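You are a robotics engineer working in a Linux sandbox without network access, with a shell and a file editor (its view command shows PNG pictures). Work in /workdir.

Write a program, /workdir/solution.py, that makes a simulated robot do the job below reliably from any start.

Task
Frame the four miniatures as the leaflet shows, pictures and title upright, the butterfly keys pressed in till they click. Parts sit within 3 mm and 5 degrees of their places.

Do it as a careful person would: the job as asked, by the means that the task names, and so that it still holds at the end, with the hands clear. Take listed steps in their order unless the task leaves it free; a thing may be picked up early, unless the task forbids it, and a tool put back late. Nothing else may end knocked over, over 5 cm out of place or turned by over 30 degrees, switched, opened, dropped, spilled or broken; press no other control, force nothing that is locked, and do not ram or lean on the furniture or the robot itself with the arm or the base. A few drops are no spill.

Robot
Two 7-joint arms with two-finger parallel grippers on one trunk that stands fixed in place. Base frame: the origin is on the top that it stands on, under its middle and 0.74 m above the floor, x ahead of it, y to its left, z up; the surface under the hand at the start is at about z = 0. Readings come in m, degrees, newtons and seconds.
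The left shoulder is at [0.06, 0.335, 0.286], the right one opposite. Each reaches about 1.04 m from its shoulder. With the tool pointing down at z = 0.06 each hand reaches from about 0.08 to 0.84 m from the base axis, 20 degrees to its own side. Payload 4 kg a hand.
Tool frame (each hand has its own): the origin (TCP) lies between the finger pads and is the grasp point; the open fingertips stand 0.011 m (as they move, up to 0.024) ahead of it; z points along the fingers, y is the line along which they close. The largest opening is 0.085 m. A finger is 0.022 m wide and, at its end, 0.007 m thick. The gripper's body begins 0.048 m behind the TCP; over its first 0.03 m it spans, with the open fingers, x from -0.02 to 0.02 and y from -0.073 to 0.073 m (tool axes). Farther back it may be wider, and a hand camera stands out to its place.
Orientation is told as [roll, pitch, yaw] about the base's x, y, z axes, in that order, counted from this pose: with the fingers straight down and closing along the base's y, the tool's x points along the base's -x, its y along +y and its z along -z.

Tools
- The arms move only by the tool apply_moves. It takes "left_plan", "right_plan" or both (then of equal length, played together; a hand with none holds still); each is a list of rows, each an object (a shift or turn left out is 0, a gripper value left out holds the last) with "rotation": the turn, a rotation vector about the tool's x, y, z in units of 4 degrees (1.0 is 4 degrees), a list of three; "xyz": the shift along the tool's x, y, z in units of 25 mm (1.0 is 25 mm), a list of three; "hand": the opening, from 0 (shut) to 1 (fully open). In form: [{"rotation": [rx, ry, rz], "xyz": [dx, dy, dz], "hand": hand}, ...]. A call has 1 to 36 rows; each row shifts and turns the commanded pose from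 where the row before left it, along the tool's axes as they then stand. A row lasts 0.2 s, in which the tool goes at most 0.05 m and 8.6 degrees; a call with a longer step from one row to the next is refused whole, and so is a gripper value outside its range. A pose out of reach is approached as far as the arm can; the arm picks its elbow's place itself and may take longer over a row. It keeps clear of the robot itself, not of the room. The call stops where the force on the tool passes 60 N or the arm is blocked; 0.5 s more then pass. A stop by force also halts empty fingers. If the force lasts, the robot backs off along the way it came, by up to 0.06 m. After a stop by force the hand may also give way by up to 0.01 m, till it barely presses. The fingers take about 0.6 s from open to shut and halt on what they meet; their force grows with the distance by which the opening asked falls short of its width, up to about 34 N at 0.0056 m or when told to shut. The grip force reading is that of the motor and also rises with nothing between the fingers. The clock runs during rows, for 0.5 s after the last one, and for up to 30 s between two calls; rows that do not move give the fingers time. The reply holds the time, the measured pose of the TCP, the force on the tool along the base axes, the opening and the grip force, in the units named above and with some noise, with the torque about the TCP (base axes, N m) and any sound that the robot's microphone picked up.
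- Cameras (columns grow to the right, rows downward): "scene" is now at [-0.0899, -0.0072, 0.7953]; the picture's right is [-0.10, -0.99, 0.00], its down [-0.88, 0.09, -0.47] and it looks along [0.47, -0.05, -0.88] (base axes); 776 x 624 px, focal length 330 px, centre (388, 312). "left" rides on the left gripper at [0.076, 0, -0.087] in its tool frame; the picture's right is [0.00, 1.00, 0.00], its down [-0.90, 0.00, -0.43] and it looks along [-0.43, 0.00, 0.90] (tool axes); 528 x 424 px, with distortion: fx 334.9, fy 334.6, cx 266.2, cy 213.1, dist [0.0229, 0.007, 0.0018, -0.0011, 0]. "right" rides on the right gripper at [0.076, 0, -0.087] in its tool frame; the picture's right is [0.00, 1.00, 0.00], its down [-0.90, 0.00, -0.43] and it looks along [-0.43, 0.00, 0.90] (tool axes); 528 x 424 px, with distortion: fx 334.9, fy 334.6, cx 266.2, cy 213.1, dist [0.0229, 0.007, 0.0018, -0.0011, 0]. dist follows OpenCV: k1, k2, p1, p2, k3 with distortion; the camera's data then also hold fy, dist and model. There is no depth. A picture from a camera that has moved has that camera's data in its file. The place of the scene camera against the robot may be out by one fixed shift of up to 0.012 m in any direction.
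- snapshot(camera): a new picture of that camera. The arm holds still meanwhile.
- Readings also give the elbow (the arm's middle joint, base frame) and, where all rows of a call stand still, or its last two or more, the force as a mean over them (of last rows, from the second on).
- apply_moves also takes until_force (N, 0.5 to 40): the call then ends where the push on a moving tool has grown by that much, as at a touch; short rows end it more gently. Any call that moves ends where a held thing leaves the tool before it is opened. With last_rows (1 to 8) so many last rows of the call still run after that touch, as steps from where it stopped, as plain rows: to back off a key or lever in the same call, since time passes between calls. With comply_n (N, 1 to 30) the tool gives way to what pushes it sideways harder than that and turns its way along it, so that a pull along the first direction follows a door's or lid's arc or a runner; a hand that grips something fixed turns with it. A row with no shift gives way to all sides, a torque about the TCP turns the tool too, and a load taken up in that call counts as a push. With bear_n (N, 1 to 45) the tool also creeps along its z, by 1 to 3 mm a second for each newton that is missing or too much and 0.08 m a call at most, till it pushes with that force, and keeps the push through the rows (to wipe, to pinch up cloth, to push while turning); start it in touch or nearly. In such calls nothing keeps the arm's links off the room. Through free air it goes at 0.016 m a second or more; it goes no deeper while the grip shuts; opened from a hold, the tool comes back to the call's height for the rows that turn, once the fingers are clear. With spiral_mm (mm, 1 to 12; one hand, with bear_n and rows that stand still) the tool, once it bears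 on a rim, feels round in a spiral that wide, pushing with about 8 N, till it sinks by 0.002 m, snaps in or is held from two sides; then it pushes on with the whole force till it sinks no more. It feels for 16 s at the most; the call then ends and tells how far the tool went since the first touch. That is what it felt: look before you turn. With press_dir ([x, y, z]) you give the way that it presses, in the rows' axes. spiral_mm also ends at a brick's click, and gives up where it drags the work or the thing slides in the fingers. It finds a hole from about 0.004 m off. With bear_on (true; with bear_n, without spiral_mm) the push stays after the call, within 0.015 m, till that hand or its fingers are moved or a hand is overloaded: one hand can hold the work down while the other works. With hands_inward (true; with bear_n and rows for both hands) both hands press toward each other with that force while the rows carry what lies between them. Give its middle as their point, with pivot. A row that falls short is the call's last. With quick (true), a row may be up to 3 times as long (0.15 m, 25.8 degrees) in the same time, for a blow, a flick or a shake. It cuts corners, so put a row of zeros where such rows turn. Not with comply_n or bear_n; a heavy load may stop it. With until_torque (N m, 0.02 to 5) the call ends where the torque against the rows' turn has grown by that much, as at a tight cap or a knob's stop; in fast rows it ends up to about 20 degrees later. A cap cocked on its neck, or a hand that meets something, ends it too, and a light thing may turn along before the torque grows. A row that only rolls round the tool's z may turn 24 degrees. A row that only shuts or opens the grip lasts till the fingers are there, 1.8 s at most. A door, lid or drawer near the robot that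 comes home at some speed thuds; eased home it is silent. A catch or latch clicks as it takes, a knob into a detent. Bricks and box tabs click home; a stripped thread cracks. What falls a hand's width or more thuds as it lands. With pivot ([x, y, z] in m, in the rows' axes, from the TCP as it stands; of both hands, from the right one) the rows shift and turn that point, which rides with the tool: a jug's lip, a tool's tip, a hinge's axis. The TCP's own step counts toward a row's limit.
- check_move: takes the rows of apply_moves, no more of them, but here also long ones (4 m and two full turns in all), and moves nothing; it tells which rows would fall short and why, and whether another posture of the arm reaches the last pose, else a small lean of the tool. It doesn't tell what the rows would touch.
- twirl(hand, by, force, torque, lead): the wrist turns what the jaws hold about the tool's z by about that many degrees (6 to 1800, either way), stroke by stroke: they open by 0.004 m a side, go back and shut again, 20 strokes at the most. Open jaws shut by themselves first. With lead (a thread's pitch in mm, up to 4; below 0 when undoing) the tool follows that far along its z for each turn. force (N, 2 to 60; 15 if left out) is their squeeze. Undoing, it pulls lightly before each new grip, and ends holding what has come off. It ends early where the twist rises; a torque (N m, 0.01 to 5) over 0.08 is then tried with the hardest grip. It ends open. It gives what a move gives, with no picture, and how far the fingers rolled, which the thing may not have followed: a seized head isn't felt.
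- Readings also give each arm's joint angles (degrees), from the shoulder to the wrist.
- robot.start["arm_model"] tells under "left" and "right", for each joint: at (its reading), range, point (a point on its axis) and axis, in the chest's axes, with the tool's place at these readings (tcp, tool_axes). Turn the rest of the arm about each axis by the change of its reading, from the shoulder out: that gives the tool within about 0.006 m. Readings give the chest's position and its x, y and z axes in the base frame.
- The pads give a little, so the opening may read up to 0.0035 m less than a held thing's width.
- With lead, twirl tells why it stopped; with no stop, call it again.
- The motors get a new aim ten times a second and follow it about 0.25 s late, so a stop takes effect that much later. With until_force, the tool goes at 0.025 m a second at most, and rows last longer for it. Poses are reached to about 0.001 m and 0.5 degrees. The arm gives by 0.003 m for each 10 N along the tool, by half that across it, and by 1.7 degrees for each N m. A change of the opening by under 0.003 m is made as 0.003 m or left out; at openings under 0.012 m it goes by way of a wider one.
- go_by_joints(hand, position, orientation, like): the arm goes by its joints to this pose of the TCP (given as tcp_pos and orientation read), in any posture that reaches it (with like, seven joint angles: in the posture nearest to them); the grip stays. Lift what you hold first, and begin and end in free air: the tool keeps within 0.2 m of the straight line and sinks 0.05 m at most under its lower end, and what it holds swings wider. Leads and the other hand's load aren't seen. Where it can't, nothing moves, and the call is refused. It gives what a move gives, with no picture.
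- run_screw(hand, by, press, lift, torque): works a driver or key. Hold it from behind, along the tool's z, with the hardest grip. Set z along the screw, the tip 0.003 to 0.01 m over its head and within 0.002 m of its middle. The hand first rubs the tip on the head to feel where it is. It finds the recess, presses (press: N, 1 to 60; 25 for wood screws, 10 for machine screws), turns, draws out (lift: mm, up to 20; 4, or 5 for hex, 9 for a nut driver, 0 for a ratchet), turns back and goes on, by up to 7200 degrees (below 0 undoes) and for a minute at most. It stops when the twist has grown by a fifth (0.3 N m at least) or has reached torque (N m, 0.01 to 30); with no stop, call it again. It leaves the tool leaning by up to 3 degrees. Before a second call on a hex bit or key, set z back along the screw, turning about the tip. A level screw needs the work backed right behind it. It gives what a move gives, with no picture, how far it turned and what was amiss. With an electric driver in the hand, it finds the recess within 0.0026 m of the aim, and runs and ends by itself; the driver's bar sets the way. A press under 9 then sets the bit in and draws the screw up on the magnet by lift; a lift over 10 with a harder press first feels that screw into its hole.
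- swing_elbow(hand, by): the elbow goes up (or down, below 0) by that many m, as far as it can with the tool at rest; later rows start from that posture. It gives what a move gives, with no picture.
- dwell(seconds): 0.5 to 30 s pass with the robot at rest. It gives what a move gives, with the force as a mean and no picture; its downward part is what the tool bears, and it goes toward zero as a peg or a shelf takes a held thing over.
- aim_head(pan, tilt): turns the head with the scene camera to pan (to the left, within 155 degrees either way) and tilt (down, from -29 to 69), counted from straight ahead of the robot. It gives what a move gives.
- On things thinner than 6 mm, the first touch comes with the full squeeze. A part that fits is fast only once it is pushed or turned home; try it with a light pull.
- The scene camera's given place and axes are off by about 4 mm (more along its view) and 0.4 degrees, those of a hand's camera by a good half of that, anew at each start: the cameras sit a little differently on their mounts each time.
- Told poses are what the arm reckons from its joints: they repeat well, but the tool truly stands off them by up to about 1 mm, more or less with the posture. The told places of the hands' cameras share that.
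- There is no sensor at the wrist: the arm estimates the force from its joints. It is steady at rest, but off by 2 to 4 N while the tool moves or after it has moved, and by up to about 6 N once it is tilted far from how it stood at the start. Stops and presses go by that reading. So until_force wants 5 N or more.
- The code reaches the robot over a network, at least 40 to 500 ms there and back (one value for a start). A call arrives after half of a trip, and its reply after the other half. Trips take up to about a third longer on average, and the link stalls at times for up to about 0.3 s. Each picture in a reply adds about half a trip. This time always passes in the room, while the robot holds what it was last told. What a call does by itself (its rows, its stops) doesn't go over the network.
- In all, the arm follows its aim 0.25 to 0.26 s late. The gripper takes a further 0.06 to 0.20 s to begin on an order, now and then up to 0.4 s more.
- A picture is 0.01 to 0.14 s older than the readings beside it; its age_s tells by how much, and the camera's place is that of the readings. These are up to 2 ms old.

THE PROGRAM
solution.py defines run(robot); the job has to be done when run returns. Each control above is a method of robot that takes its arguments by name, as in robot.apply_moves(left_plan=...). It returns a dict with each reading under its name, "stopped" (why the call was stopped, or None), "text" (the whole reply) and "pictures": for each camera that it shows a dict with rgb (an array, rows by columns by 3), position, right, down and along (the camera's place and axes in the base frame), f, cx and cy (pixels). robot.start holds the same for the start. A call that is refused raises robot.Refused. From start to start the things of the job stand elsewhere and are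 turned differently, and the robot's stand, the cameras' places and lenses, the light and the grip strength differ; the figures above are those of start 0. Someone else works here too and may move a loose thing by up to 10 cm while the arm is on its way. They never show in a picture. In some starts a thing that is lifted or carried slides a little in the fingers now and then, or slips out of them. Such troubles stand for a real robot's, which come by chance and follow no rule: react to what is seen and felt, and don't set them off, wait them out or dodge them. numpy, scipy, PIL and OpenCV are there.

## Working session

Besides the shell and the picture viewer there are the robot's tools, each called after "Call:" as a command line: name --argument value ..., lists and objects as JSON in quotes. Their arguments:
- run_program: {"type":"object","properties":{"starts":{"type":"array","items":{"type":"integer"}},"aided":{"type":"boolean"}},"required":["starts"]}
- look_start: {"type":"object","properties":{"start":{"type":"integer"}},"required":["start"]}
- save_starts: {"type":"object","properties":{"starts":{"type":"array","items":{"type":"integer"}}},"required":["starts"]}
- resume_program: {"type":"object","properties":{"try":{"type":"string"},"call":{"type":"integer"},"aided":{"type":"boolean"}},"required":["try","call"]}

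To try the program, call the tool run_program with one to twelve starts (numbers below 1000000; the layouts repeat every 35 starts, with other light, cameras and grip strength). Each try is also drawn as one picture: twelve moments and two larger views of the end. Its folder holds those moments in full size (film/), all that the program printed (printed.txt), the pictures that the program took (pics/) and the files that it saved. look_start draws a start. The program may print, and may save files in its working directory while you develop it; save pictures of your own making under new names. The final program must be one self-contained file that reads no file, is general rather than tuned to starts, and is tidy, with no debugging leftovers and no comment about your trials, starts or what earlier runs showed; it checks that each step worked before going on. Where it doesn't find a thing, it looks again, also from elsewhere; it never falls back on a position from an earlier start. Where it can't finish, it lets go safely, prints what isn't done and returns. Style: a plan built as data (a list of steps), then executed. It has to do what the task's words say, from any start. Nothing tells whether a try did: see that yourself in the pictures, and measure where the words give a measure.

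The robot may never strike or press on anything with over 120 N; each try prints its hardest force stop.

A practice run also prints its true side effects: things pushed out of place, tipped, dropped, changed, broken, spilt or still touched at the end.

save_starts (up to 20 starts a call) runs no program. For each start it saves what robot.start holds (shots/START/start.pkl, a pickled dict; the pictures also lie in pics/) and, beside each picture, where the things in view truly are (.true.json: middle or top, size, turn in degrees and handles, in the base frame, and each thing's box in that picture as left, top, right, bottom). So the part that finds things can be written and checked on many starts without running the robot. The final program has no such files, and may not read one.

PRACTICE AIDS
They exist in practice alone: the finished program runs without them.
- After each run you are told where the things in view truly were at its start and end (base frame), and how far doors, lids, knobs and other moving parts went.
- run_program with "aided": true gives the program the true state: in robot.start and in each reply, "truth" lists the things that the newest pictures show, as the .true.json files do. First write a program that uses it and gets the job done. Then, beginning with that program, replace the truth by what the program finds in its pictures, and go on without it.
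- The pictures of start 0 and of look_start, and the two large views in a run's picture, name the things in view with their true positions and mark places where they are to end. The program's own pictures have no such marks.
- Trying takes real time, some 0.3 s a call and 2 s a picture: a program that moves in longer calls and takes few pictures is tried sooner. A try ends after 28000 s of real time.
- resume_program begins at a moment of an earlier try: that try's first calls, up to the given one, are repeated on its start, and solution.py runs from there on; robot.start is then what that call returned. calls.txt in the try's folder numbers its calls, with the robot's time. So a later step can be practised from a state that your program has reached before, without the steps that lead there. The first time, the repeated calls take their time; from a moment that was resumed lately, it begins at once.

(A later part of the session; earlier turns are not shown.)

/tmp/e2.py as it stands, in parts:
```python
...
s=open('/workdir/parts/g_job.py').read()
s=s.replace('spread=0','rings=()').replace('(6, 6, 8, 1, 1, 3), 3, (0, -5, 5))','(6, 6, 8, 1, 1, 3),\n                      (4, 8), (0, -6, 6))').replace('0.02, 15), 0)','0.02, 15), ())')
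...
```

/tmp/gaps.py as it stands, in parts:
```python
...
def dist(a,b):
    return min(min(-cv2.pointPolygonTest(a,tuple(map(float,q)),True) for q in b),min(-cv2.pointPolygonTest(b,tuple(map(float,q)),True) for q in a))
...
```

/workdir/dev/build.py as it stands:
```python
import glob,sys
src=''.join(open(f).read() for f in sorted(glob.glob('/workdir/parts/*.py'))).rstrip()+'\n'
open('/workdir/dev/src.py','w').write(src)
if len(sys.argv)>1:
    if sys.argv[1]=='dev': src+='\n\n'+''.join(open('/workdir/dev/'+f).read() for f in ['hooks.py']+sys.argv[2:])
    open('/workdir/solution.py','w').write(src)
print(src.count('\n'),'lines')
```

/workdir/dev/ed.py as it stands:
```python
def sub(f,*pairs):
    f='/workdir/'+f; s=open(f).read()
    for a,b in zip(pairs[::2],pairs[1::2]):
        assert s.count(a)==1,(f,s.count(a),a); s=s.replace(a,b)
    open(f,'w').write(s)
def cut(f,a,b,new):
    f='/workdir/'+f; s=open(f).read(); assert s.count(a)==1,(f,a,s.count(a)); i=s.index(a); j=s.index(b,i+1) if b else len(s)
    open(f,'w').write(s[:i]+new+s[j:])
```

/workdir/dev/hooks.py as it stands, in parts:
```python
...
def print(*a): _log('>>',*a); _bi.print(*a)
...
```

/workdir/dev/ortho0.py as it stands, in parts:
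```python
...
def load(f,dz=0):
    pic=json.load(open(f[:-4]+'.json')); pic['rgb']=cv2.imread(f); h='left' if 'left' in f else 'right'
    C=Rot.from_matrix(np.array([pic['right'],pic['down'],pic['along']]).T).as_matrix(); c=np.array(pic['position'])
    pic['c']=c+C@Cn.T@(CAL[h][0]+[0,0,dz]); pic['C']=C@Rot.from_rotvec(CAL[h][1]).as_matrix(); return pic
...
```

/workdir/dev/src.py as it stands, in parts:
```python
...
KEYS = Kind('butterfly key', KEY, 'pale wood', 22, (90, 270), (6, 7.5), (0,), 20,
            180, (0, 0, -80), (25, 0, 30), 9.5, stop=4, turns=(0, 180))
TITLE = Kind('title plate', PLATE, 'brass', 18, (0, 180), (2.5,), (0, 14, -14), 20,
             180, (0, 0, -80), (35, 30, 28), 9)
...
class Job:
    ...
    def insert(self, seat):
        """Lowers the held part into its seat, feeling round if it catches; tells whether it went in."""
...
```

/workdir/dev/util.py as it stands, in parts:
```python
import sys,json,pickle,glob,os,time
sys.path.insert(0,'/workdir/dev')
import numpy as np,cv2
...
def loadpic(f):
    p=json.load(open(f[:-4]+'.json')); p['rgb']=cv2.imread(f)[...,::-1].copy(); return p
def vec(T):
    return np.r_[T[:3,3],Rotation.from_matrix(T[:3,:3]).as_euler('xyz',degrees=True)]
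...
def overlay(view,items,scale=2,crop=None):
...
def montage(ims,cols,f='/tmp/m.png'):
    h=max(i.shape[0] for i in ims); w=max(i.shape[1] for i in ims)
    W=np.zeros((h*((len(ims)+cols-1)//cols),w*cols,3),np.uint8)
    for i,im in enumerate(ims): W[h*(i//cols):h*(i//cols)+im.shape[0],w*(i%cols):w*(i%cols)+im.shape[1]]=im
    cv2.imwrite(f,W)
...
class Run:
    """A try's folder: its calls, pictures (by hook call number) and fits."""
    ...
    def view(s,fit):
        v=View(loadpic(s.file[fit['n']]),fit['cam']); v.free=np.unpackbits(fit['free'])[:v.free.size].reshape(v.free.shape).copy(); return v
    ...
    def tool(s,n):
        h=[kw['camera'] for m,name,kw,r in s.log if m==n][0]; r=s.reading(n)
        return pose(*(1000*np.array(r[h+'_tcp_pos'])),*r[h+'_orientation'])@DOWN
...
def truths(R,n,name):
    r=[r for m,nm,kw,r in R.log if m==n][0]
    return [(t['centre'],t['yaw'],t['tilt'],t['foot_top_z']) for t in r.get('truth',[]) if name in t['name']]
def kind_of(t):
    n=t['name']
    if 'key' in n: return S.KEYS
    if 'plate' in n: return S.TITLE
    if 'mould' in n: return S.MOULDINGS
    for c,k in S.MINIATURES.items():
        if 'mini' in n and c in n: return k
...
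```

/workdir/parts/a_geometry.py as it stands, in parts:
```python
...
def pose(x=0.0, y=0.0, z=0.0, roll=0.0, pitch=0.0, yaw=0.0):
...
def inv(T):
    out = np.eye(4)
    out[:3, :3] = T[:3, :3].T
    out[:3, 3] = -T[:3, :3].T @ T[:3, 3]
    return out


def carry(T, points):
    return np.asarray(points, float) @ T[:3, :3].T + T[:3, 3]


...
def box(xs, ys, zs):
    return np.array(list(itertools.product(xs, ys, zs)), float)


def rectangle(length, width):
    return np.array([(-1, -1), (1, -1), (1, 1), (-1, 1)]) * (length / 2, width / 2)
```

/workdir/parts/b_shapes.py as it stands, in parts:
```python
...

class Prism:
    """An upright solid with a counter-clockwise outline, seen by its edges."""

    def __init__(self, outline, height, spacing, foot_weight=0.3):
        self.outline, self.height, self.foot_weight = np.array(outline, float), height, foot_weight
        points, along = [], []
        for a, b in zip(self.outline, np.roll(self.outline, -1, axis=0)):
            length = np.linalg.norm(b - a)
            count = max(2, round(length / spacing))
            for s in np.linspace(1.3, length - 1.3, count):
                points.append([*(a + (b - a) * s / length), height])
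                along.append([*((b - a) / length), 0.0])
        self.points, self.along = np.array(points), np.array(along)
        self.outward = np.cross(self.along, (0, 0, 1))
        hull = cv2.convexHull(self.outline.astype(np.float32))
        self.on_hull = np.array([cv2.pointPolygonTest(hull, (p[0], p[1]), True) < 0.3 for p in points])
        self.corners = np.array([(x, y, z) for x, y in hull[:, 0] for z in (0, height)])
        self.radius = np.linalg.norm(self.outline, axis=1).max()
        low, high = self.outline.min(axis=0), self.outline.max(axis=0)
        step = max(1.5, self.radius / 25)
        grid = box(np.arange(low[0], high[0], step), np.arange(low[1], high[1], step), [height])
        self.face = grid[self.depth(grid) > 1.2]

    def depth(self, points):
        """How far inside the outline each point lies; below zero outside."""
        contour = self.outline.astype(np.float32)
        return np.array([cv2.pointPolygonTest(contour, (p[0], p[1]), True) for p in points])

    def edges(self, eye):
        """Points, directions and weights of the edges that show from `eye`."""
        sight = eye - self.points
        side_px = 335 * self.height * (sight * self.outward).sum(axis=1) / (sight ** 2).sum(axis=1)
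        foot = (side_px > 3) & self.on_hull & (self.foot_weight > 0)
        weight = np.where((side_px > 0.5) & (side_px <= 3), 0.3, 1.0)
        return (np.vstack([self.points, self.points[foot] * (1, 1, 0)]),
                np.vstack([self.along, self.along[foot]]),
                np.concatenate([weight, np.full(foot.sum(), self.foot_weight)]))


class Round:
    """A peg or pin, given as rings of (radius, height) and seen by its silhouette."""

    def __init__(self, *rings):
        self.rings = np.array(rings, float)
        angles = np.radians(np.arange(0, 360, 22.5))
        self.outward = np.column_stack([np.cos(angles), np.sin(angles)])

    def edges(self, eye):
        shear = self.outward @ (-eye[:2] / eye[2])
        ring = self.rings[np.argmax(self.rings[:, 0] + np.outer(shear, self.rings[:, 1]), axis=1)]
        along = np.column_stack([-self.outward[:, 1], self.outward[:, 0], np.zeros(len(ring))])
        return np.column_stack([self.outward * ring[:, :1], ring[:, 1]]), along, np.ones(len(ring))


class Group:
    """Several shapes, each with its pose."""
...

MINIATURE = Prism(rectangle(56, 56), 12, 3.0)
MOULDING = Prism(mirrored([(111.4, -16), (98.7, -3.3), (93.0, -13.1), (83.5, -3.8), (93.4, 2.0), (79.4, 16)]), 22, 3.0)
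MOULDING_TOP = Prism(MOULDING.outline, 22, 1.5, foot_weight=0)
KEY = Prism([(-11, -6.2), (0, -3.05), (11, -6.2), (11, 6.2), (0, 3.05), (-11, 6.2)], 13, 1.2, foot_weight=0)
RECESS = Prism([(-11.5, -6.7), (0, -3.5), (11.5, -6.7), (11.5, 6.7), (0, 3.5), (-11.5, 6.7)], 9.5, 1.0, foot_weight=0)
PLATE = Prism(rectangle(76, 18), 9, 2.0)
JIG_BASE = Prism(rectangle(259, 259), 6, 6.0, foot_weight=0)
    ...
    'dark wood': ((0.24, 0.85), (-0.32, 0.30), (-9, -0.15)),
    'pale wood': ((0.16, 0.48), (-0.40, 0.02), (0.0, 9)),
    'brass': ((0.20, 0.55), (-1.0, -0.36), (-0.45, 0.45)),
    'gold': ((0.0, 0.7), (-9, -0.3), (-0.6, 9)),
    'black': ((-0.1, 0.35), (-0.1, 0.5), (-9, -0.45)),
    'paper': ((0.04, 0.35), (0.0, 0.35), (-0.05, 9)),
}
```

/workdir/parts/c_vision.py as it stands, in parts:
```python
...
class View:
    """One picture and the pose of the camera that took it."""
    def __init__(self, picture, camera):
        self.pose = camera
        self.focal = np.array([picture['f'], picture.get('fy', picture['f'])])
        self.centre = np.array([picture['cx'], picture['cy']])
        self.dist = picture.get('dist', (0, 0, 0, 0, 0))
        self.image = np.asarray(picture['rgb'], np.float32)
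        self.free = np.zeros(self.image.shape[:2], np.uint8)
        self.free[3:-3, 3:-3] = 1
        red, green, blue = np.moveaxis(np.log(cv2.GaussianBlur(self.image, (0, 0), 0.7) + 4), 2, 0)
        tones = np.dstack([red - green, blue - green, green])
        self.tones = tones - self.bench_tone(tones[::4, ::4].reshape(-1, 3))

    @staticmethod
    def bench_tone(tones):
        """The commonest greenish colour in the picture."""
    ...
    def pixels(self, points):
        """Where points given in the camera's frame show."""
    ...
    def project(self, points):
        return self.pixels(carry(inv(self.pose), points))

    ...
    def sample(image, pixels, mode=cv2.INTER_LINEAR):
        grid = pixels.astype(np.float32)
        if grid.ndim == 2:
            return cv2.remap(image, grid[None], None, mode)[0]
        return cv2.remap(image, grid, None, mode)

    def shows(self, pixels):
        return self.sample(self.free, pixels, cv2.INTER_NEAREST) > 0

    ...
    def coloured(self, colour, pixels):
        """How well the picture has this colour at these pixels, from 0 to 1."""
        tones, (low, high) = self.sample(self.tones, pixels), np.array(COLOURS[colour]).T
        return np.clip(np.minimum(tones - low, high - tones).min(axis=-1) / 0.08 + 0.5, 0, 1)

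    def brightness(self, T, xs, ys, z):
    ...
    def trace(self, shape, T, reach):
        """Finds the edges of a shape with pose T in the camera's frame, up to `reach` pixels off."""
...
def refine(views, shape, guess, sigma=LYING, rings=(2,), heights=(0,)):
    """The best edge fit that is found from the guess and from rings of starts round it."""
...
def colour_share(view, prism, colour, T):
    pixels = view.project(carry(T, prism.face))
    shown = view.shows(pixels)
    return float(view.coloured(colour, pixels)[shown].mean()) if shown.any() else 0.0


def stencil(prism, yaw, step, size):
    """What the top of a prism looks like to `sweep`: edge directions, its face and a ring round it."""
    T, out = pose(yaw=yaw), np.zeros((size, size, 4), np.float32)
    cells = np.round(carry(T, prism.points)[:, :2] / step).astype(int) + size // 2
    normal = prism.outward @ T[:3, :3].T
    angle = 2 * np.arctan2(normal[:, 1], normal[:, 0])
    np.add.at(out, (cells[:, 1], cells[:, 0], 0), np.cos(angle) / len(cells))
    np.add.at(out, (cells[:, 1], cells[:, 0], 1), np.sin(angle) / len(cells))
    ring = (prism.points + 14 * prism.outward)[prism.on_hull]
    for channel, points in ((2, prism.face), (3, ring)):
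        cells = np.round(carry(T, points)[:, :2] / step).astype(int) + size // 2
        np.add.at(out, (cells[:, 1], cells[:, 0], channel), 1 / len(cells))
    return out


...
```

View /tmp/m.png

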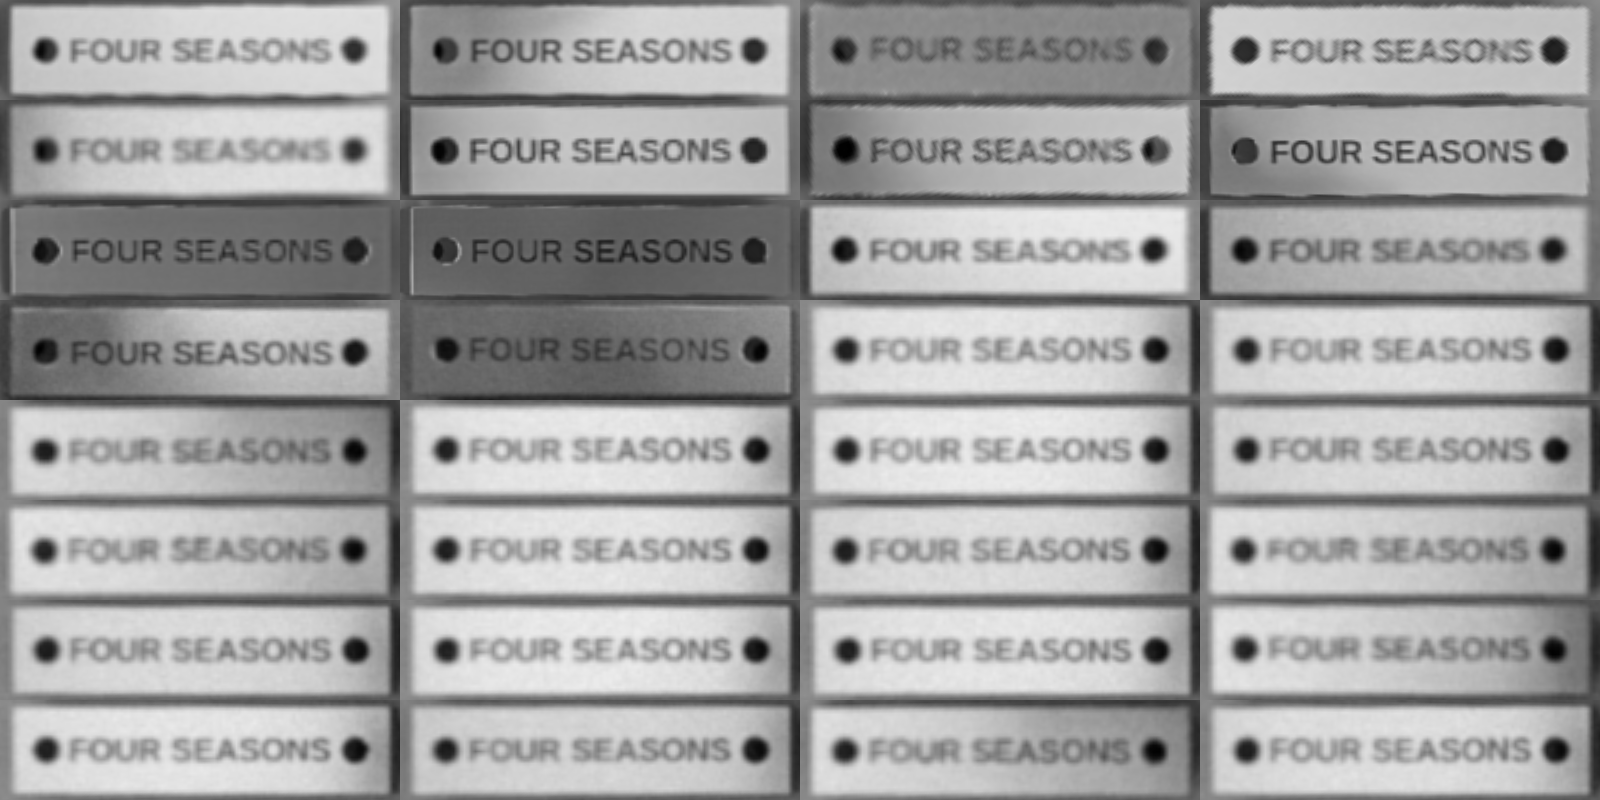

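```bash
cd /workdir; cat > /tmp/a.py <<'E'
import sys; sys.path.insert(0,'/workdir/dev')
from util import *
R=Run('010_start1'); ims=[]
for n in sorted(R.file):
    if 228<n<300 or n in (179,181):
        fs=[q for q in R.fits if n in q['ns']]
        if not fs: continue
        cam=fs[0]['cams'][fs[0]['ns'].index(n)]; v=View(loadpic(R.file[n]),cam)
        ts=[t for t in truths(R,n,'key') if t[3][0]<0.005]
        ts.sort(key=lambda t:math.dist(np.array(t[0])*1000,R.tool(n)[:3,3]))
        if not ts: continue
        t=ts[0]; P=np.array(t[0])*1000; c=v.project([P])[0]
        if not v.shows(c[None])[0] or math.dist(P,cam[:3,3])>300: continue
        print(n,fs[0]['who'],t,round(math.dist(P,cam[:3,3])))
        v.free[:]=1; im=overlay(v,[],5,(c,38)).copy(); cv2.putText(im,f'{n} t{t[2]}',(4,18),0,0.6,(255,255,255),2); ims.append(im)
montage(ims[:16],4)
E
python3 /tmp/a.py
```

```text
179 spot ([0.288, 0.148, 0.007], 137.0, 0, [0.0, 0.013]) 207
181 pick ([0.288, 0.148, 0.007], 137.0, 0, [0.0, 0.013]) 159
234 spot_askew ([0.422, 0.176, 0.007], 4.0, 180, [0.0, 0.013]) 220
236 spot_askew ([0.422, 0.176, 0.007], 4.0, 180, [0.0, 0.013]) 224
239 pick ([0.422, 0.176, 0.007], 4.0, 180, [0.0, 0.013]) 156
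246 spot_askew ([0.42, 0.142, 0.006], -94.0, 90, [-0.011, 0.023]) 226
248 spot_askew ([0.42, 0.142, 0.006], -94.0, 90, [-0.011, 0.023]) 220Traceback (most recent call last):
  File "/tmp/a.py", line 10, in <module>
    ts.sort(key=lambda t:math.dist(np.array(t[0])*1000,R.tool(n)[:3,3]))
    ~~~~~~~^^^^^^^^^^^^^^^^^^^^^^^^^^^^^^^^^^^^^^^^^^^^^^^^^^^^^^^^^^^^^
  File "/tmp/a.py", line 10, in <lambda>
    ts.sort(key=lambda t:math.dist(np.array(t[0])*1000,R.tool(n)[:3,3]))
                                                       ~~~~~~^^^
  File "/workdir/dev/util.py", line 52, in tool
    return pose(*(1000*np.array(r[h+'_tcp_pos'])),*r[h+'_orientation'])@DOWN
                                ~^^^^^^^^^^^^^^
KeyError: 'scene_tcp_pos'
```

View /tmp/m.png

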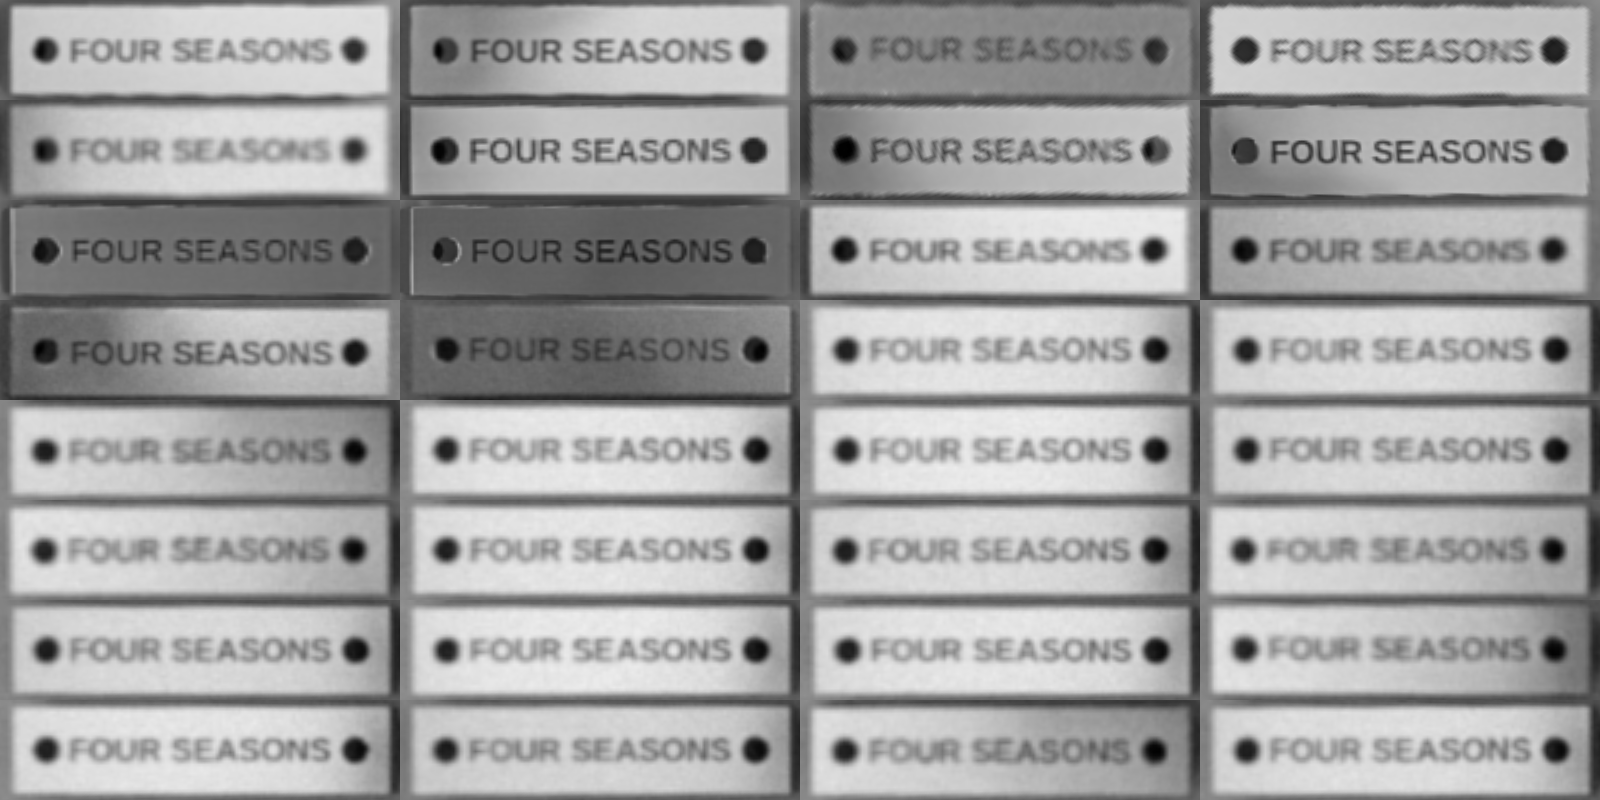

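```bash
cd /workdir; sed -i "s/if not fs: continue/if not fs or 'scene' in R.file[n]: continue/" /tmp/a.py; python3 /tmp/a.py
```

```text
179 spot ([0.288, 0.148, 0.007], 137.0, 0, [0.0, 0.013]) 207
181 pick ([0.288, 0.148, 0.007], 137.0, 0, [0.0, 0.013]) 159
234 spot_askew ([0.422, 0.176, 0.007], 4.0, 180, [0.0, 0.013]) 220
236 spot_askew ([0.422, 0.176, 0.007], 4.0, 180, [0.0, 0.013]) 224
239 pick ([0.422, 0.176, 0.007], 4.0, 180, [0.0, 0.013]) 156
246 spot_askew ([0.42, 0.142, 0.006], -94.0, 90, [-0.011, 0.023]) 226
248 spot_askew ([0.42, 0.142, 0.006], -94.0, 90, [-0.011, 0.023]) 220
256 spot ([0.42, 0.142, 0.006], -94.0, 90, [-0.011, 0.023]) 207
258 spot_askew ([0.42, 0.142, 0.006], -94.0, 90, [-0.011, 0.023]) 224
260 spot_askew ([0.42, 0.142, 0.006], -94.0, 90, [-0.011, 0.023]) 224
268 pick ([0.42, 0.142, 0.006], -94.0, 90, [-0.011, 0.023]) 169
281 spot ([0.441, 0.122, 0.007], -135.0, 180, [0.0, 0.013]) 213
283 pick ([0.441, 0.122, 0.007], -135.0, 180, [0.0, 0.013]) 162
```

View /tmp/m.png

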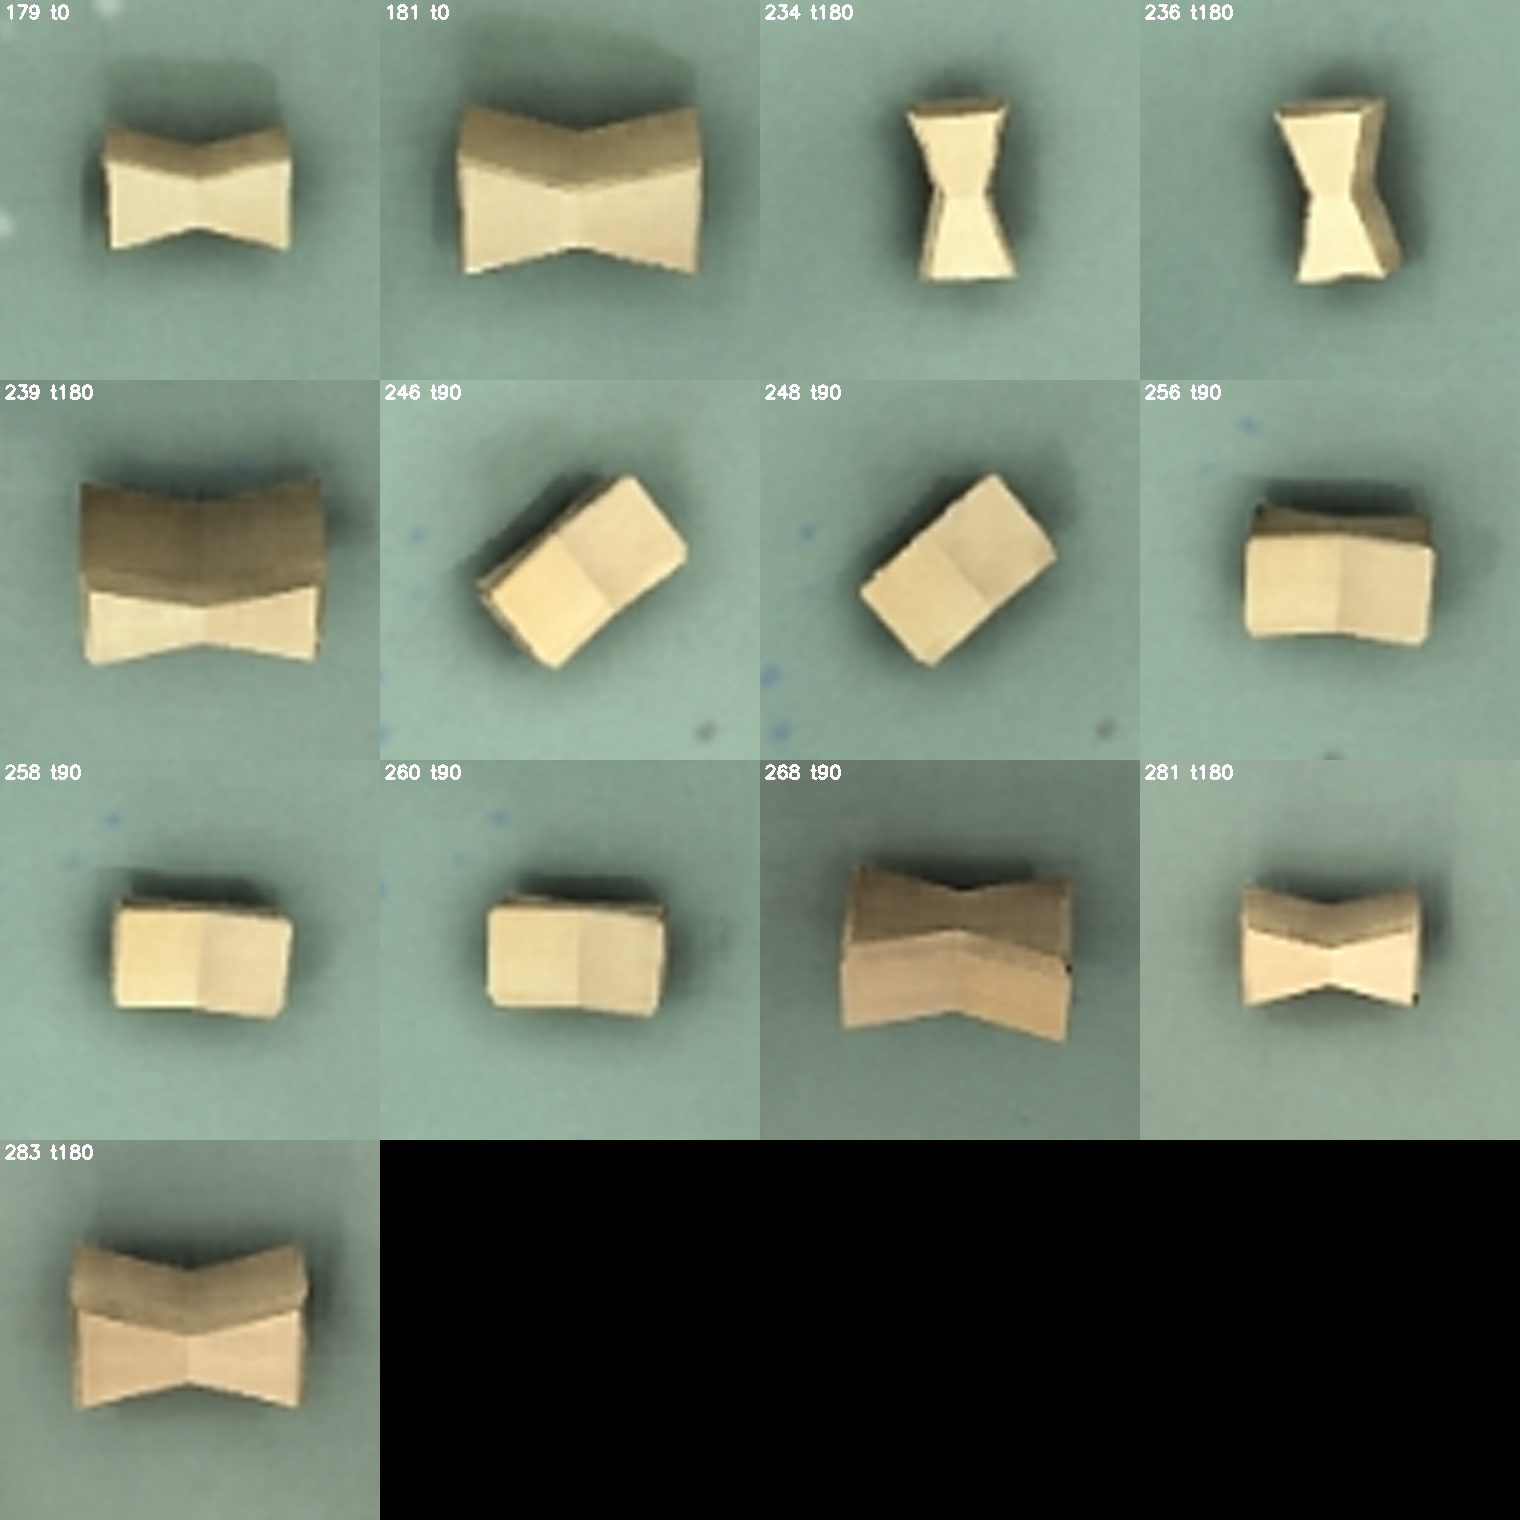

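```bash
cd /workdir; python3 - <<'E'
import sys; sys.path.insert(0,'dev')
from ed import *
sub('parts/b_shapes.py',
'''    """An upright solid with a counter-clockwise outline, seen by its edges."""

    def __init__(self, outline, height, spacing, foot_weight=0.3):''',
'''    """An upright solid with a counter-clockwise outline, seen by its edges; its top may sag to the middle."""

    def __init__(self, outline, height, spacing, foot_weight=0.3, sag=0.0):''',
'''        self.outward = np.cross(self.along, (0, 0, 1))
''','''        self.outward = np.cross(self.along, (0, 0, 1))
        self.half = abs(self.outline).max(axis=0)
        self.points[:, 2] -= sag * (1 - abs(self.points[:, 0]) / self.half[0])
''',
'''KEY = Prism([(-11, -6.2), (0, -3.05), (11, -6.2), (11, 6.2), (0, 3.05), (-11, 6.2)], 13, 1.2, foot_weight=0)
RECESS = Prism([(-11.5, -6.7), (0, -3.5), (11.5, -6.7), (11.5, 6.7), (0, 3.5), (-11.5, 6.7)], 9.5, 1.0, foot_weight=0)
''','''KEY = Prism(butterfly(22, 12.4, 6.1), 13, 1.2, foot_weight=0)
KEY_UPSIDE_DOWN = Prism(butterfly(20.6, 10.8, 4.7), 13, 1.2, foot_weight=0)
KEY_ON_SIDE = Prism(rectangle(22, 12.8), 12.4, 1.2, foot_weight=0, sag=3.1)
KEY_ON_END = Prism(rectangle(12.6, 12.6), 22, 1.0, foot_weight=0)
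RECESS = Prism(butterfly(23, 13.4, 7), 9.5, 1.0, foot_weight=0)
''',
'''MINIATURE = Prism(''','''def butterfly(length, width, waist):
    return [(side * x, side * y) for side in (1, -1) for x, y in ((length / 2, width / 2), (0, waist / 2), (-length / 2, width / 2))]


MINIATURE = Prism(''')
E
python3 dev/build.py; cat > /tmp/a.py <<'E'
import sys; sys.path.insert(0,'/workdir/dev')
from util import *
out=[o for o in pickle.load(open('/tmp/out.pkl','rb')) if 'key' in o['name']]
R=Run('010_start1')
def swell(v,shape,T):
    C=inv(v.pose)@T; P,n,found,w,st,_=v.trace(shape,C,2.0)
    at=v.pixels(carry(C,P)); miss=((found-at)*n).sum(1)
    o=((v.pixels(carry(C,P+shape.outward))-at)*n).sum(1); d=miss/o
    up=(shape.outward[:,1]>0.5); dn=(shape.outward[:,1]<-0.5); a=shape.outward[:,0]>0.9; b=shape.outward[:,0]<-0.9
    return np.median(d[up])+np.median(d[dn]),np.median(d[a])+np.median(d[b])
def test(v,T):
    fs=[refine([v],s,T,rings=(1.5,)) for s in (KEY,KEY_UPSIDE_DOWN,KEY_ON_SIDE)]+[refine([v],KEY_ON_END,T,rings=(3,6))]
    try: sw=swell(v,KEY,fs[0].pose)
    except Exception: sw=(np.nan,np.nan)
    return [f.support for f in fs]+list(sw)
for n,T in [(234,pose(422,176,yaw=-49)),(236,pose(422,176,yaw=-49)),(239,pose(422,176,yaw=-49)),(281,pose(441,122,yaw=90)),(283,pose(441,122,yaw=90))]+[(n,pose(420,142,yaw=0)) for n in (246,248,256,258,260,268)]:
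    f=[q for q in R.fits if n in q['ns']][0]; v=View(loadpic(R.file[n]),f['cams'][f['ns'].index(n)])
    shape=KEY_ON_SIDE if 245<n<270 else KEY_UPSIDE_DOWN
    T=max((refine([v],shape,T@pose(yaw=y)) for y in range(0,180,15)),key=lambda s:s.support).pose
    print(n,vec(T)[[0,1,5]],np.array(test(v,T)))
res=[]
for o in out[::2]:
    v=View(loadpic(o['f']),o['cam']); res.append(test(v,o['pose'])+[o['dist'],o['n'],int(o['run'][-1])])
res=np.array(res)
for lo,hi in((0,180),(180,235),(235,330)):
    r=res[(res[:,6]>lo)&(res[:,6]<=hi)]; print(lo,hi,len(r)); print(np.nanpercentile(np.c_[r[:,:6],r[:,0]-r[:,1],r[:,0]-r[:,2],r[:,0]-r[:,3]],[0,5,50,95,100],axis=0))
E
time python3 /tmp/a.py
```

```text
1406 lines
234 [421.16 175.07 -39.12] [ 0.89  0.8   0.73  0.63  0.13 -1.13]
236 [421.67 175.1  -40.76] [ 0.7   0.94  0.68  0.76 -0.99  0.45]
239 [422.11 175.11 -40.86] [ 0.65  0.9   0.59  0.39  0.52 -1.4 ]
281 [ 440.4   122.58 -179.88] [ 0.8   0.86  0.68  0.65 -1.51 -0.56]
283 [ 440.71  122.24 -179.98] [ 0.64  0.92  0.63  0.51 -0.15 -0.62]
246 [419.66 141.38  86.32] [ 0.49  0.44  0.98  0.71 -0.13  0.08]
248 [419.75 141.23  85.94] [ 0.6   0.5   0.92  0.88 -0.13  0.03]
256 [419.97 141.31  86.54] [ 0.54  0.41  0.98  0.67  0.07 -0.02]
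258 [419.77 141.41  86.02] [ 0.47  0.46  0.96  0.69 -0.02  0.12]
260 [419.91 141.11  86.5 ] [0.42 0.4  0.96 0.71 0.44 0.17]
268 [418.25 142.63  86.07] [ 0.68  0.51  0.78  0.29  0.37 -0.04]
0 180 27
[[ 0.67  0.52  0.52  0.33 -0.61 -0.72  0.05  0.06  0.23]
 [ 0.69  0.53  0.52  0.34 -0.6  -0.64  0.06  0.08  0.24]
 [ 0.81  0.61  0.66  0.42 -0.23 -0.16  0.17  0.16  0.39]
 [ 0.92  0.69  0.72  0.52  0.12  0.06  0.37  0.24  0.51]
 [ 0.94  0.74  0.76  0.58  0.14  0.11  0.38  0.25  0.54]]
180 235 35
[[ 0.76  0.52  0.59  0.41 -0.72 -0.88 -0.09  0.1   0.25]
 [ 0.79  0.53  0.61  0.42 -0.49 -0.74  0.12  0.12  0.26]
 [ 0.92  0.61  0.71  0.55 -0.17 -0.15  0.28  0.17  0.34]
 [ 0.97  0.69  0.78  0.66  0.26  0.15  0.44  0.28  0.47]
 [ 0.97  0.9   0.81  0.66  0.29  0.58  0.45  0.31  0.51]]
235 330 58
[[ 0.83  0.56  0.62  0.37 -0.53 -0.74  0.07  0.11  0.15]
 [ 0.85  0.57  0.67  0.45 -0.44 -0.68  0.15  0.13  0.2 ]
 [ 0.94  0.65  0.74  0.61 -0.16 -0.33  0.28  0.19  0.33]
 [ 0.97  0.74  0.78  0.7   0.17  0.52  0.39  0.26  0.48]
 [ 0.98  0.83  0.81  0.75  0.36  1.32  0.4   0.33  0.57]]
real	0m19.225s
user	0m19.255s
sys	0m0.144s
```

```bash
cd /workdir; cp -r parts /tmp/parts_v2; python3 - <<'E'
import sys; sys.path.insert(0,'dev')
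from ed import *
cut('parts/b_shapes.py','class Prism:','class Round:','''class Prism:
    """An upright solid with a counter-clockwise outline, seen by its edges.

    Its foot may be smaller than its top by `chamfer`, and its top may sink to the middle by `sag`."""

    def __init__(self, outline, height, spacing, foot_weight=0.3, chamfer=0.0, sag=0.0):
        self.outline, self.height, self.foot_weight = np.array(outline, float), height, foot_weight
        self.half = abs(self.outline).max(axis=0)
        self.radius = np.linalg.norm(self.outline, axis=1).max()
        points, along = [], []
        for a, b in zip(self.outline, np.roll(self.outline, -1, axis=0)):
            length = np.linalg.norm(b - a)
            for s in np.linspace(1.3, length - 1.3, max(2, round(length / spacing))):
                x, y = a + (b - a) * s / length
                points.append([x, y, height - sag * (1 - abs(x) / self.half[0])])
                along.append([*((b - a) / length), 0.0])
        self.points, self.along = np.array(points), np.array(along)
        self.outward = np.cross(self.along, (0, 0, 1))
        self.feet = self.points * (1, 1, 0) - chamfer * self.outward
        hull = cv2.convexHull(self.outline.astype(np.float32))
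        self.exposed = np.array([cv2.pointPolygonTest(hull, (p[0], p[1]), True) < 3.2 for p in points])
        self.corners = np.array([(x, y, z) for x, y in hull[:, 0] for z in (0, height)])
        grid = box(*(np.arange(-half, half, max(1.5, self.radius / 25)) for half in self.half), [height])
        self.face = grid[self.depth(grid) > 1.2]

    def depth(self, points):
        """How far inside the outline each point lies; below zero outside."""
        contour = self.outline.astype(np.float32)
        return np.array([cv2.pointPolygonTest(contour, (p[0], p[1]), True) for p in points])

    def edges(self, eye):
        """Points, directions and weights of the edges that show from `eye`."""
        sight = eye - self.points
        side_px = 335 * self.height * (sight * self.outward).sum(axis=1) / (sight ** 2).sum(axis=1)
        foot = (side_px > 3) & self.exposed & (self.foot_weight > 0)
        weight = np.where((side_px > 0.5) & (side_px <= 3), 0.3, 1.0)
        return (np.vstack([self.points, self.feet[foot]]), np.vstack([self.along, self.along[foot]]),
                np.concatenate([weight, np.full(foot.sum(), self.foot_weight)]))


''')
sub('parts/b_shapes.py',
'KEY = Prism(butterfly(22, 12.4, 6.1), 13, 1.2, foot_weight=0)\nKEY_UPSIDE_DOWN = Prism(butterfly(20.6, 10.8, 4.7), 13, 1.2, foot_weight=0)',
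'KEY = Prism(butterfly(22, 12.3, 6.0), 13, 1.2, chamfer=0.7)\nKEY_HELD = Prism(KEY.outline, 13, 1.2, foot_weight=1, chamfer=0.7)\nKEY_UPSIDE_DOWN = Prism(butterfly(20.6, 10.8, 4.7), 13, 1.2, chamfer=-0.7)',
"""    'pale wood': ((0.16, 0.48), (-0.40, 0.02), (0.0, 9)),
    'brass': ((0.20, 0.55), (-1.0, -0.36), (-0.45, 0.45)),
    'gold': ((0.0, 0.7), (-9, -0.3), (-0.6, 9)),
""","""    'pale wood': ((0.13, 0.48), (-0.40, 0.05), (-0.2, 9)),
    'brass': ((0.13, 0.55), (-1.1, -0.25), (-0.6, 9)),
""",
"""    'paper': ((0.04, 0.35), (0.0, 0.35), (-0.05, 9)),
}
""","""    'paper': ((0.04, 0.35), (0.0, 0.35), (-0.05, 9)),
}
GLARING = ('pale wood', 'brass')    # these may show as white
""")
sub('parts/c_vision.py','prism.on_hull','prism.exposed',
"""        self.tones = tones - self.bench_tone(tones[::4, ::4].reshape(-1, 3))
""","""        self.tones = tones - self.bench_tone(tones[::4, ::4].reshape(-1, 3))
        self.glare = np.clip((np.exp(np.minimum(red, green + 0.05)) - 225) / 15, 0, 1) * (blue < green - 0.03)
""",
"""        return np.clip(np.minimum(tones - low, high - tones).min(axis=-1) / 0.08 + 0.5, 0, 1)
""","""        match = np.clip(np.minimum(tones - low, high - tones).min(axis=-1) / 0.08 + 0.5, 0, 1)
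        return np.maximum(match, self.sample(self.glare, pixels)) if colour in GLARING else match
""",
"""def stencil(""",'''def weakest_side(view, prism, T):
    """The support that the picture gives to the least supported visible side of a prism."""
    local = inv(view.pose) @ T
    points, normal, found, weight, strength, _ = view.trace(prism, local, 2)
    misses = ((view.pixels(carry(local, points)) - found) * normal).sum(axis=1)
    agreement = strength * np.exp(-0.5 * misses ** 2)
    across = points[:, :2] / prism.half
    side = np.argmax(np.hstack([across, -across]), axis=1)
    return min((np.average(agreement[side == i], weights=weight[side == i]) for i in range(4) if (side == i).sum() > 3), default=0)


def stencil(''')
E
python3 dev/build.py; cat > /tmp/a.py <<'E'
import sys; sys.path.insert(0,'/workdir/dev')
from util import *
rows=pickle.load(open('/tmp/rows.pkl','rb')); out=[]
for run,n,who,name,top,T,cam,f,free in rows:
    v=View(loadpic(f),cam); v.free=np.unpackbits(free)[:v.free.size].reshape(v.free.shape).copy()
    k=kind_of({'name':name}); s=refine([v],k.shape,T,rings=(1.5,))
    out.append((name,s.support,colour_share(v,k.shape,k.colour,s.pose),weakest_side(v,k.shape,s.pose),who,run,n))
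for name in sorted({o[0] for o in out}):
    O=[o for o in out if o[0]==name]; A=np.array([o[1:4] for o in O])
    print(name,len(O),'sup/share/weak',*np.percentile(A,[0,5,50],axis=0).T, sorted((round(o[2],2),o[4],o[5],o[6]) for o in O)[:3] if A[:,1].min()<0.45 else '')
for d in range(1,9):
    R=Run(f'010_start{d}')
    for f in R.fits:
        if f['who']=='held_pose' and f['shape'][0][0]=='KEY' and f is [q for q in R.fits if q['n']==f['n']][0]:
            v=R.view(f); sh=Group([(KEY_HELD,f['shape'][0][1])]); a=refine([v],sh,f['guess'],(2,.1,.1,.1,.1,.03),(1.5,))
            b=max([refine([v],sh,f['guess']@pose(pitch=p),(6,.1,5,.3,10,.03),(3,),(0,-3,-6)) for p in (0,-6,6)],key=lambda s:s.support)
            print(d,f['n'],'old %.1f %.2f'%(vec(inv(f['guess'])@f['pose'])[0],f['support']),'new %.1f %.2f'%(vec(inv(f['guess'])@a.pose)[0],a.support),'swung',vec(inv(f['guess'])@b.pose)[[0,2,4]],'%.2f'%b.support)
E
time python3 /tmp/a.py
```

```text
1419 lines
blue miniature painting 22 sup/share/weak [0.76 0.77 0.84] [0.73 0.74 0.83] [0.61 0.67 0.83] 
butterfly key 239 sup/share/weak [0.67 0.75 0.92] [0.01 1.   1.  ] [0.19 0.53 0.88] [(0.01, 'pick', 'start6', 156), (0.12, 'pick', 'start6', 209), (0.87, 'pick', 'start3', 793)]
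green miniature painting 16 sup/share/weak [0.76 0.79 0.84] [0.65 0.65 0.66] [0.64 0.66 0.83] 
moulding 121 sup/share/weak [0.67 0.73 0.81] [1. 1. 1.] [0.25 0.4  0.73] 
pinned moulding 46 sup/share/weak [0.67 0.71 0.79] [0.76 0.98 0.99] [0.27 0.48 0.68] 
red miniature painting 18 sup/share/weak [0.78 0.78 0.85] [0.68 0.69 0.7 ] [0.69 0.74 0.84] 
title plate 69 sup/share/weak [0.74 0.79 0.91] [0.1  0.25 0.85] [0.46 0.64 0.87] [(0.1, 'spot', 'start6', 673), (0.15, 'spot_askew', 'start6', 503), (0.18, 'spot', 'start6', 373)]
yellow miniature painting 18 sup/share/weak [0.73 0.74 0.88] [0.49 0.5  0.54] [0.6  0.65 0.88] 
1 186 old -0.0 0.86 new 0.1 0.71 swung [ 0.36  0.06 -2.14] 0.90
1 206 old 0.1 0.93 new 0.2 0.71 swung [ 1.2  -0.73 -2.59] 0.92
1 288 old 1.8 0.75 new 0.3 0.71 swung [ 4.99 -8.4   8.91] 0.94
2 175 old -0.7 0.82 new -0.5 0.68 swung [ 3.04 -5.65  3.96] 0.89
2 196 old 0.1 0.59 new 0.4 0.67 swung [ 3.5  -5.18  3.78] 0.93
2 216 old -0.2 0.67 new -0.1 0.77 swung [ 1.89 -3.28  3.11] 0.90
2 240 old 0.0 0.82 new 0.2 0.75 swung [ 3.04 -4.75  4.68] 0.89
3 721 old -0.3 0.80 new -0.2 0.72 swung [ 3.19 -5.18  4.23] 0.83
3 775 old -0.2 0.90 new 0.3 0.65 swung [ 3.54 -5.24  3.69] 0.96
3 798 old 1.0 0.69 new 0.6 0.71 swung [ 2.86 -4.02  3.62] 0.93
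4 184 old -0.3 0.67 new -0.2 0.67 swung [ 3.36 -5.73  4.44] 0.86
4 208 old 0.5 0.56 new 0.1 0.71 swung [ 2.95 -4.88  3.33] 0.94
4 228 old -0.7 0.79 new -0.5 0.69 swung [ 2.79 -5.22  2.76] 0.89
4 248 old -1.5 0.94 new -0.8 0.77 swung [ 3.03 -6.87  3.29] 0.96
5 163 old -0.4 0.52 new -0.9 0.68 swung [ 2.22 -5.24  3.69] 0.98
5 184 old -0.2 0.71 new 0.1 0.67 swung [ 3.13 -4.86  3.4 ] 0.91
5 205 old -0.7 0.80 new -0.1 0.64 swung [ 3.55 -5.95  2.8 ] 0.89
5 229 old -0.1 0.56 new 0.6 0.53 swung [ 4.69 -6.66  2.65] 0.72
6 161 old 0.2 0.89 new 0.3 0.68 swung [ 5.24 -7.24  4.12] 0.94
6 194 old -0.1 0.81 new 0.0 0.60 swung [ 4.98 -7.21  4.14] 0.95
6 214 old 0.0 0.59 new -0.6 0.63 swung [ 2.08 -4.3   3.68] 0.89
6 234 old -0.5 0.78 new 0.2 0.62 swung [ 4.57 -7.2   3.85] 0.96
6 257 old 0.2 0.89 new 0.4 0.76 swung [ 3.54 -5.13  3.77] 0.98
7 168 old 0.3 0.74 new 0.5 0.70 swung [ 3.5  -4.59  3.54] 0.96
7 189 old -0.7 0.62 new -0.6 0.74 swung [ 1.07 -4.21  2.7 ] 0.87
7 210 old -0.4 0.64 new 0.1 0.65 swung [ 3.66 -5.59  3.13] 0.90
7 233 old -1.2 0.73 new -1.0 0.69 swung [ 1.3  -4.1   3.79] 0.88
8 174 old -0.3 0.66 new -0.2 0.68 swung [ 3.25 -5.56  3.92] 0.86
8 197 old -0.3 0.78 new -0.1 0.74 swung [ 3.06 -5.23  4.3 ] 0.86
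8 217 old -1.0 0.58 new -0.3 0.64 swung [ 4.33 -7.92  3.65] 0.96
8 237 old -0.6 0.66 new -0.2 0.60 swung [ 3.5  -5.95  2.85] 0.84
real	0m28.957s
user	0m28.499s
sys	0m0.556s
```

```bash
cd /workdir; cat > /tmp/a.py <<'E'
import sys; sys.path.insert(0,'/workdir/dev')
from util import *
out=pickle.load(open('/tmp/out.pkl','rb')); seen={}
for o in out:
    k=kind_of(o)
    if k in (KEYS,TITLE):
        v=View(loadpic(o['f']),o['cam']); px=v.project(carry(o['pose'],k.shape.face)); t=v.sample(v.tones,px); rgb=v.sample(v.image,px)
        key=(o['run'],k.name,o['who']=='pick'); m=np.median(t,0)
        bench=np.exp(np.log(cv2.GaussianBlur(v.image,(0,0),0.7)[200,200,1]+4)-v.tones[200,200,2])-4
        if key not in seen or m[0]<seen[key][0][0]: seen[key]=(m,np.median(rgb,0),round(bench),round(colour_share(v,k.shape,k.colour,o['pose']),2),o['n'])
for k,x in sorted(seen.items()): print(k,*x)
ims=[]
for d,n in [(1,186),(2,196),(6,194),(8,217)]:
    R=Run(f'010_start{d}'); f=[q for q in R.fits if q['n']==n and q['who']=='held_pose'][0]; v=R.view(f); sh=Group([(KEY_HELD,f['shape'][0][1])]); a=refine([v],sh,f['guess'],(2,.1,.1,.1,.1,.03),(1.5,))
    ims.append(overlay(v,[(sh,a.pose,(0,0,255))],5,(v.project([carry(a.pose,(0,0,6))])[0],40)))
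montage(ims,4)
E
python3 /tmp/a.py
```

```text
('start1', 'butterfly key', False) [ 0.17 -0.11  0.32] [254.83 240.84 192.3 ] 173 1.0 105
('start1', 'butterfly key', True) [ 0.24 -0.13  0.27] [228.72 213.62 167.18] 162 1.0 181
('start2', 'butterfly key', False) [ 0.16 -0.01  0.28] [254.29 254.46 228.41] 192 1.0 21
('start2', 'butterfly key', True) [ 0.19 -0.12  0.42] [254.46 249.27 201.23] 162 1.0 23
('start2', 'title plate', False) [ 0.23 -0.47  0.3 ] [254.43 238.51 129.41] 174 0.98 253
('start2', 'title plate', True) [ 0.28 -0.48  0.29] [229.34 205.17 109.17] 150 0.98 255
('start3', 'butterfly key', False) [ 0.18 -0.13  0.39] [255.   241.2  180.54] 161 1.0 303
('start3', 'butterfly key', True) [ 0.24 -0.12  0.3 ] [222.9  204.05 150.1 ] 150 1.0 77
('start3', 'title plate', False) [ 0.33 -0.64 -0.06] [187.21 156.65  65.92] 166 0.97 395
('start4', 'butterfly key', False) [ 0.15 -0.12  0.33] [254.91 254.12 198.84] 181 1.0 221
('start4', 'butterfly key', True) [ 0.26 -0.13  0.23] [226.38 202.16 154.84] 160 1.0 223
('start5', 'butterfly key', False) [ 0.19 -0.11  0.31] [237.01 231.91 184.28] 168 1.0 222
('start5', 'butterfly key', True) [ 0.23 -0.13  0.3 ] [235.88 222.99 170.12] 165 1.0 224
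('start5', 'title plate', False) [ 0.16 -0.32  0.48] [228.01 223.33 137.  ] 136 0.71 60
('start5', 'title plate', True) [ 0.23 -0.44  0.32] [219.   195.51 103.97] 136 0.97 258
('start6', 'butterfly key', False) [ 0.21 -0.1   0.43] [232.34 212.61 167.21] 136 1.0 227
('start6', 'butterfly key', True) [ 0.22 -0.12  0.39] [216.85 195.48 149.98] 131 1.0 156
('start6', 'title plate', False) [ 0.12 -0.05  0.45] [236.75 235.05 189.35] 148 0.72 495
('start6', 'title plate', True) [ 0.31 -0.54  0.25] [203.8  168.88  80.43] 128 0.97 284
('start7', 'butterfly key', False) [ 0.11 -0.12  0.32] [254.84 252.02 196.06] 182 1.0 181
('start7', 'butterfly key', True) [ 0.23 -0.14  0.32] [254.28 222.62 170.  ] 161 1.0 154
('start7', 'title plate', False) [ 0.17 -0.32  0.36] [225.6  211.39 134.14] 145 0.9 122
('start7', 'title plate', True) [ 0.3  -0.53  0.29] [226.17 188.72  98.71] 138 0.97 248
('start8', 'butterfly key', False) [ 0.14 -0.07  0.29] [254.87 254.46 200.28] 190 1.0 152
('start8', 'butterfly key', True) [ 0.14 -0.06  0.39] [254.41 253.38 199.38] 171 1.0 123
('start8', 'title plate', False) [ 0.15 -0.12  0.39] [254.29 254.04 190.42] 167 0.89 59
('start8', 'title plate', True) [ 0.3  -0.56  0.18] [232.4  197.5   90.03] 163 0.98 252
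```

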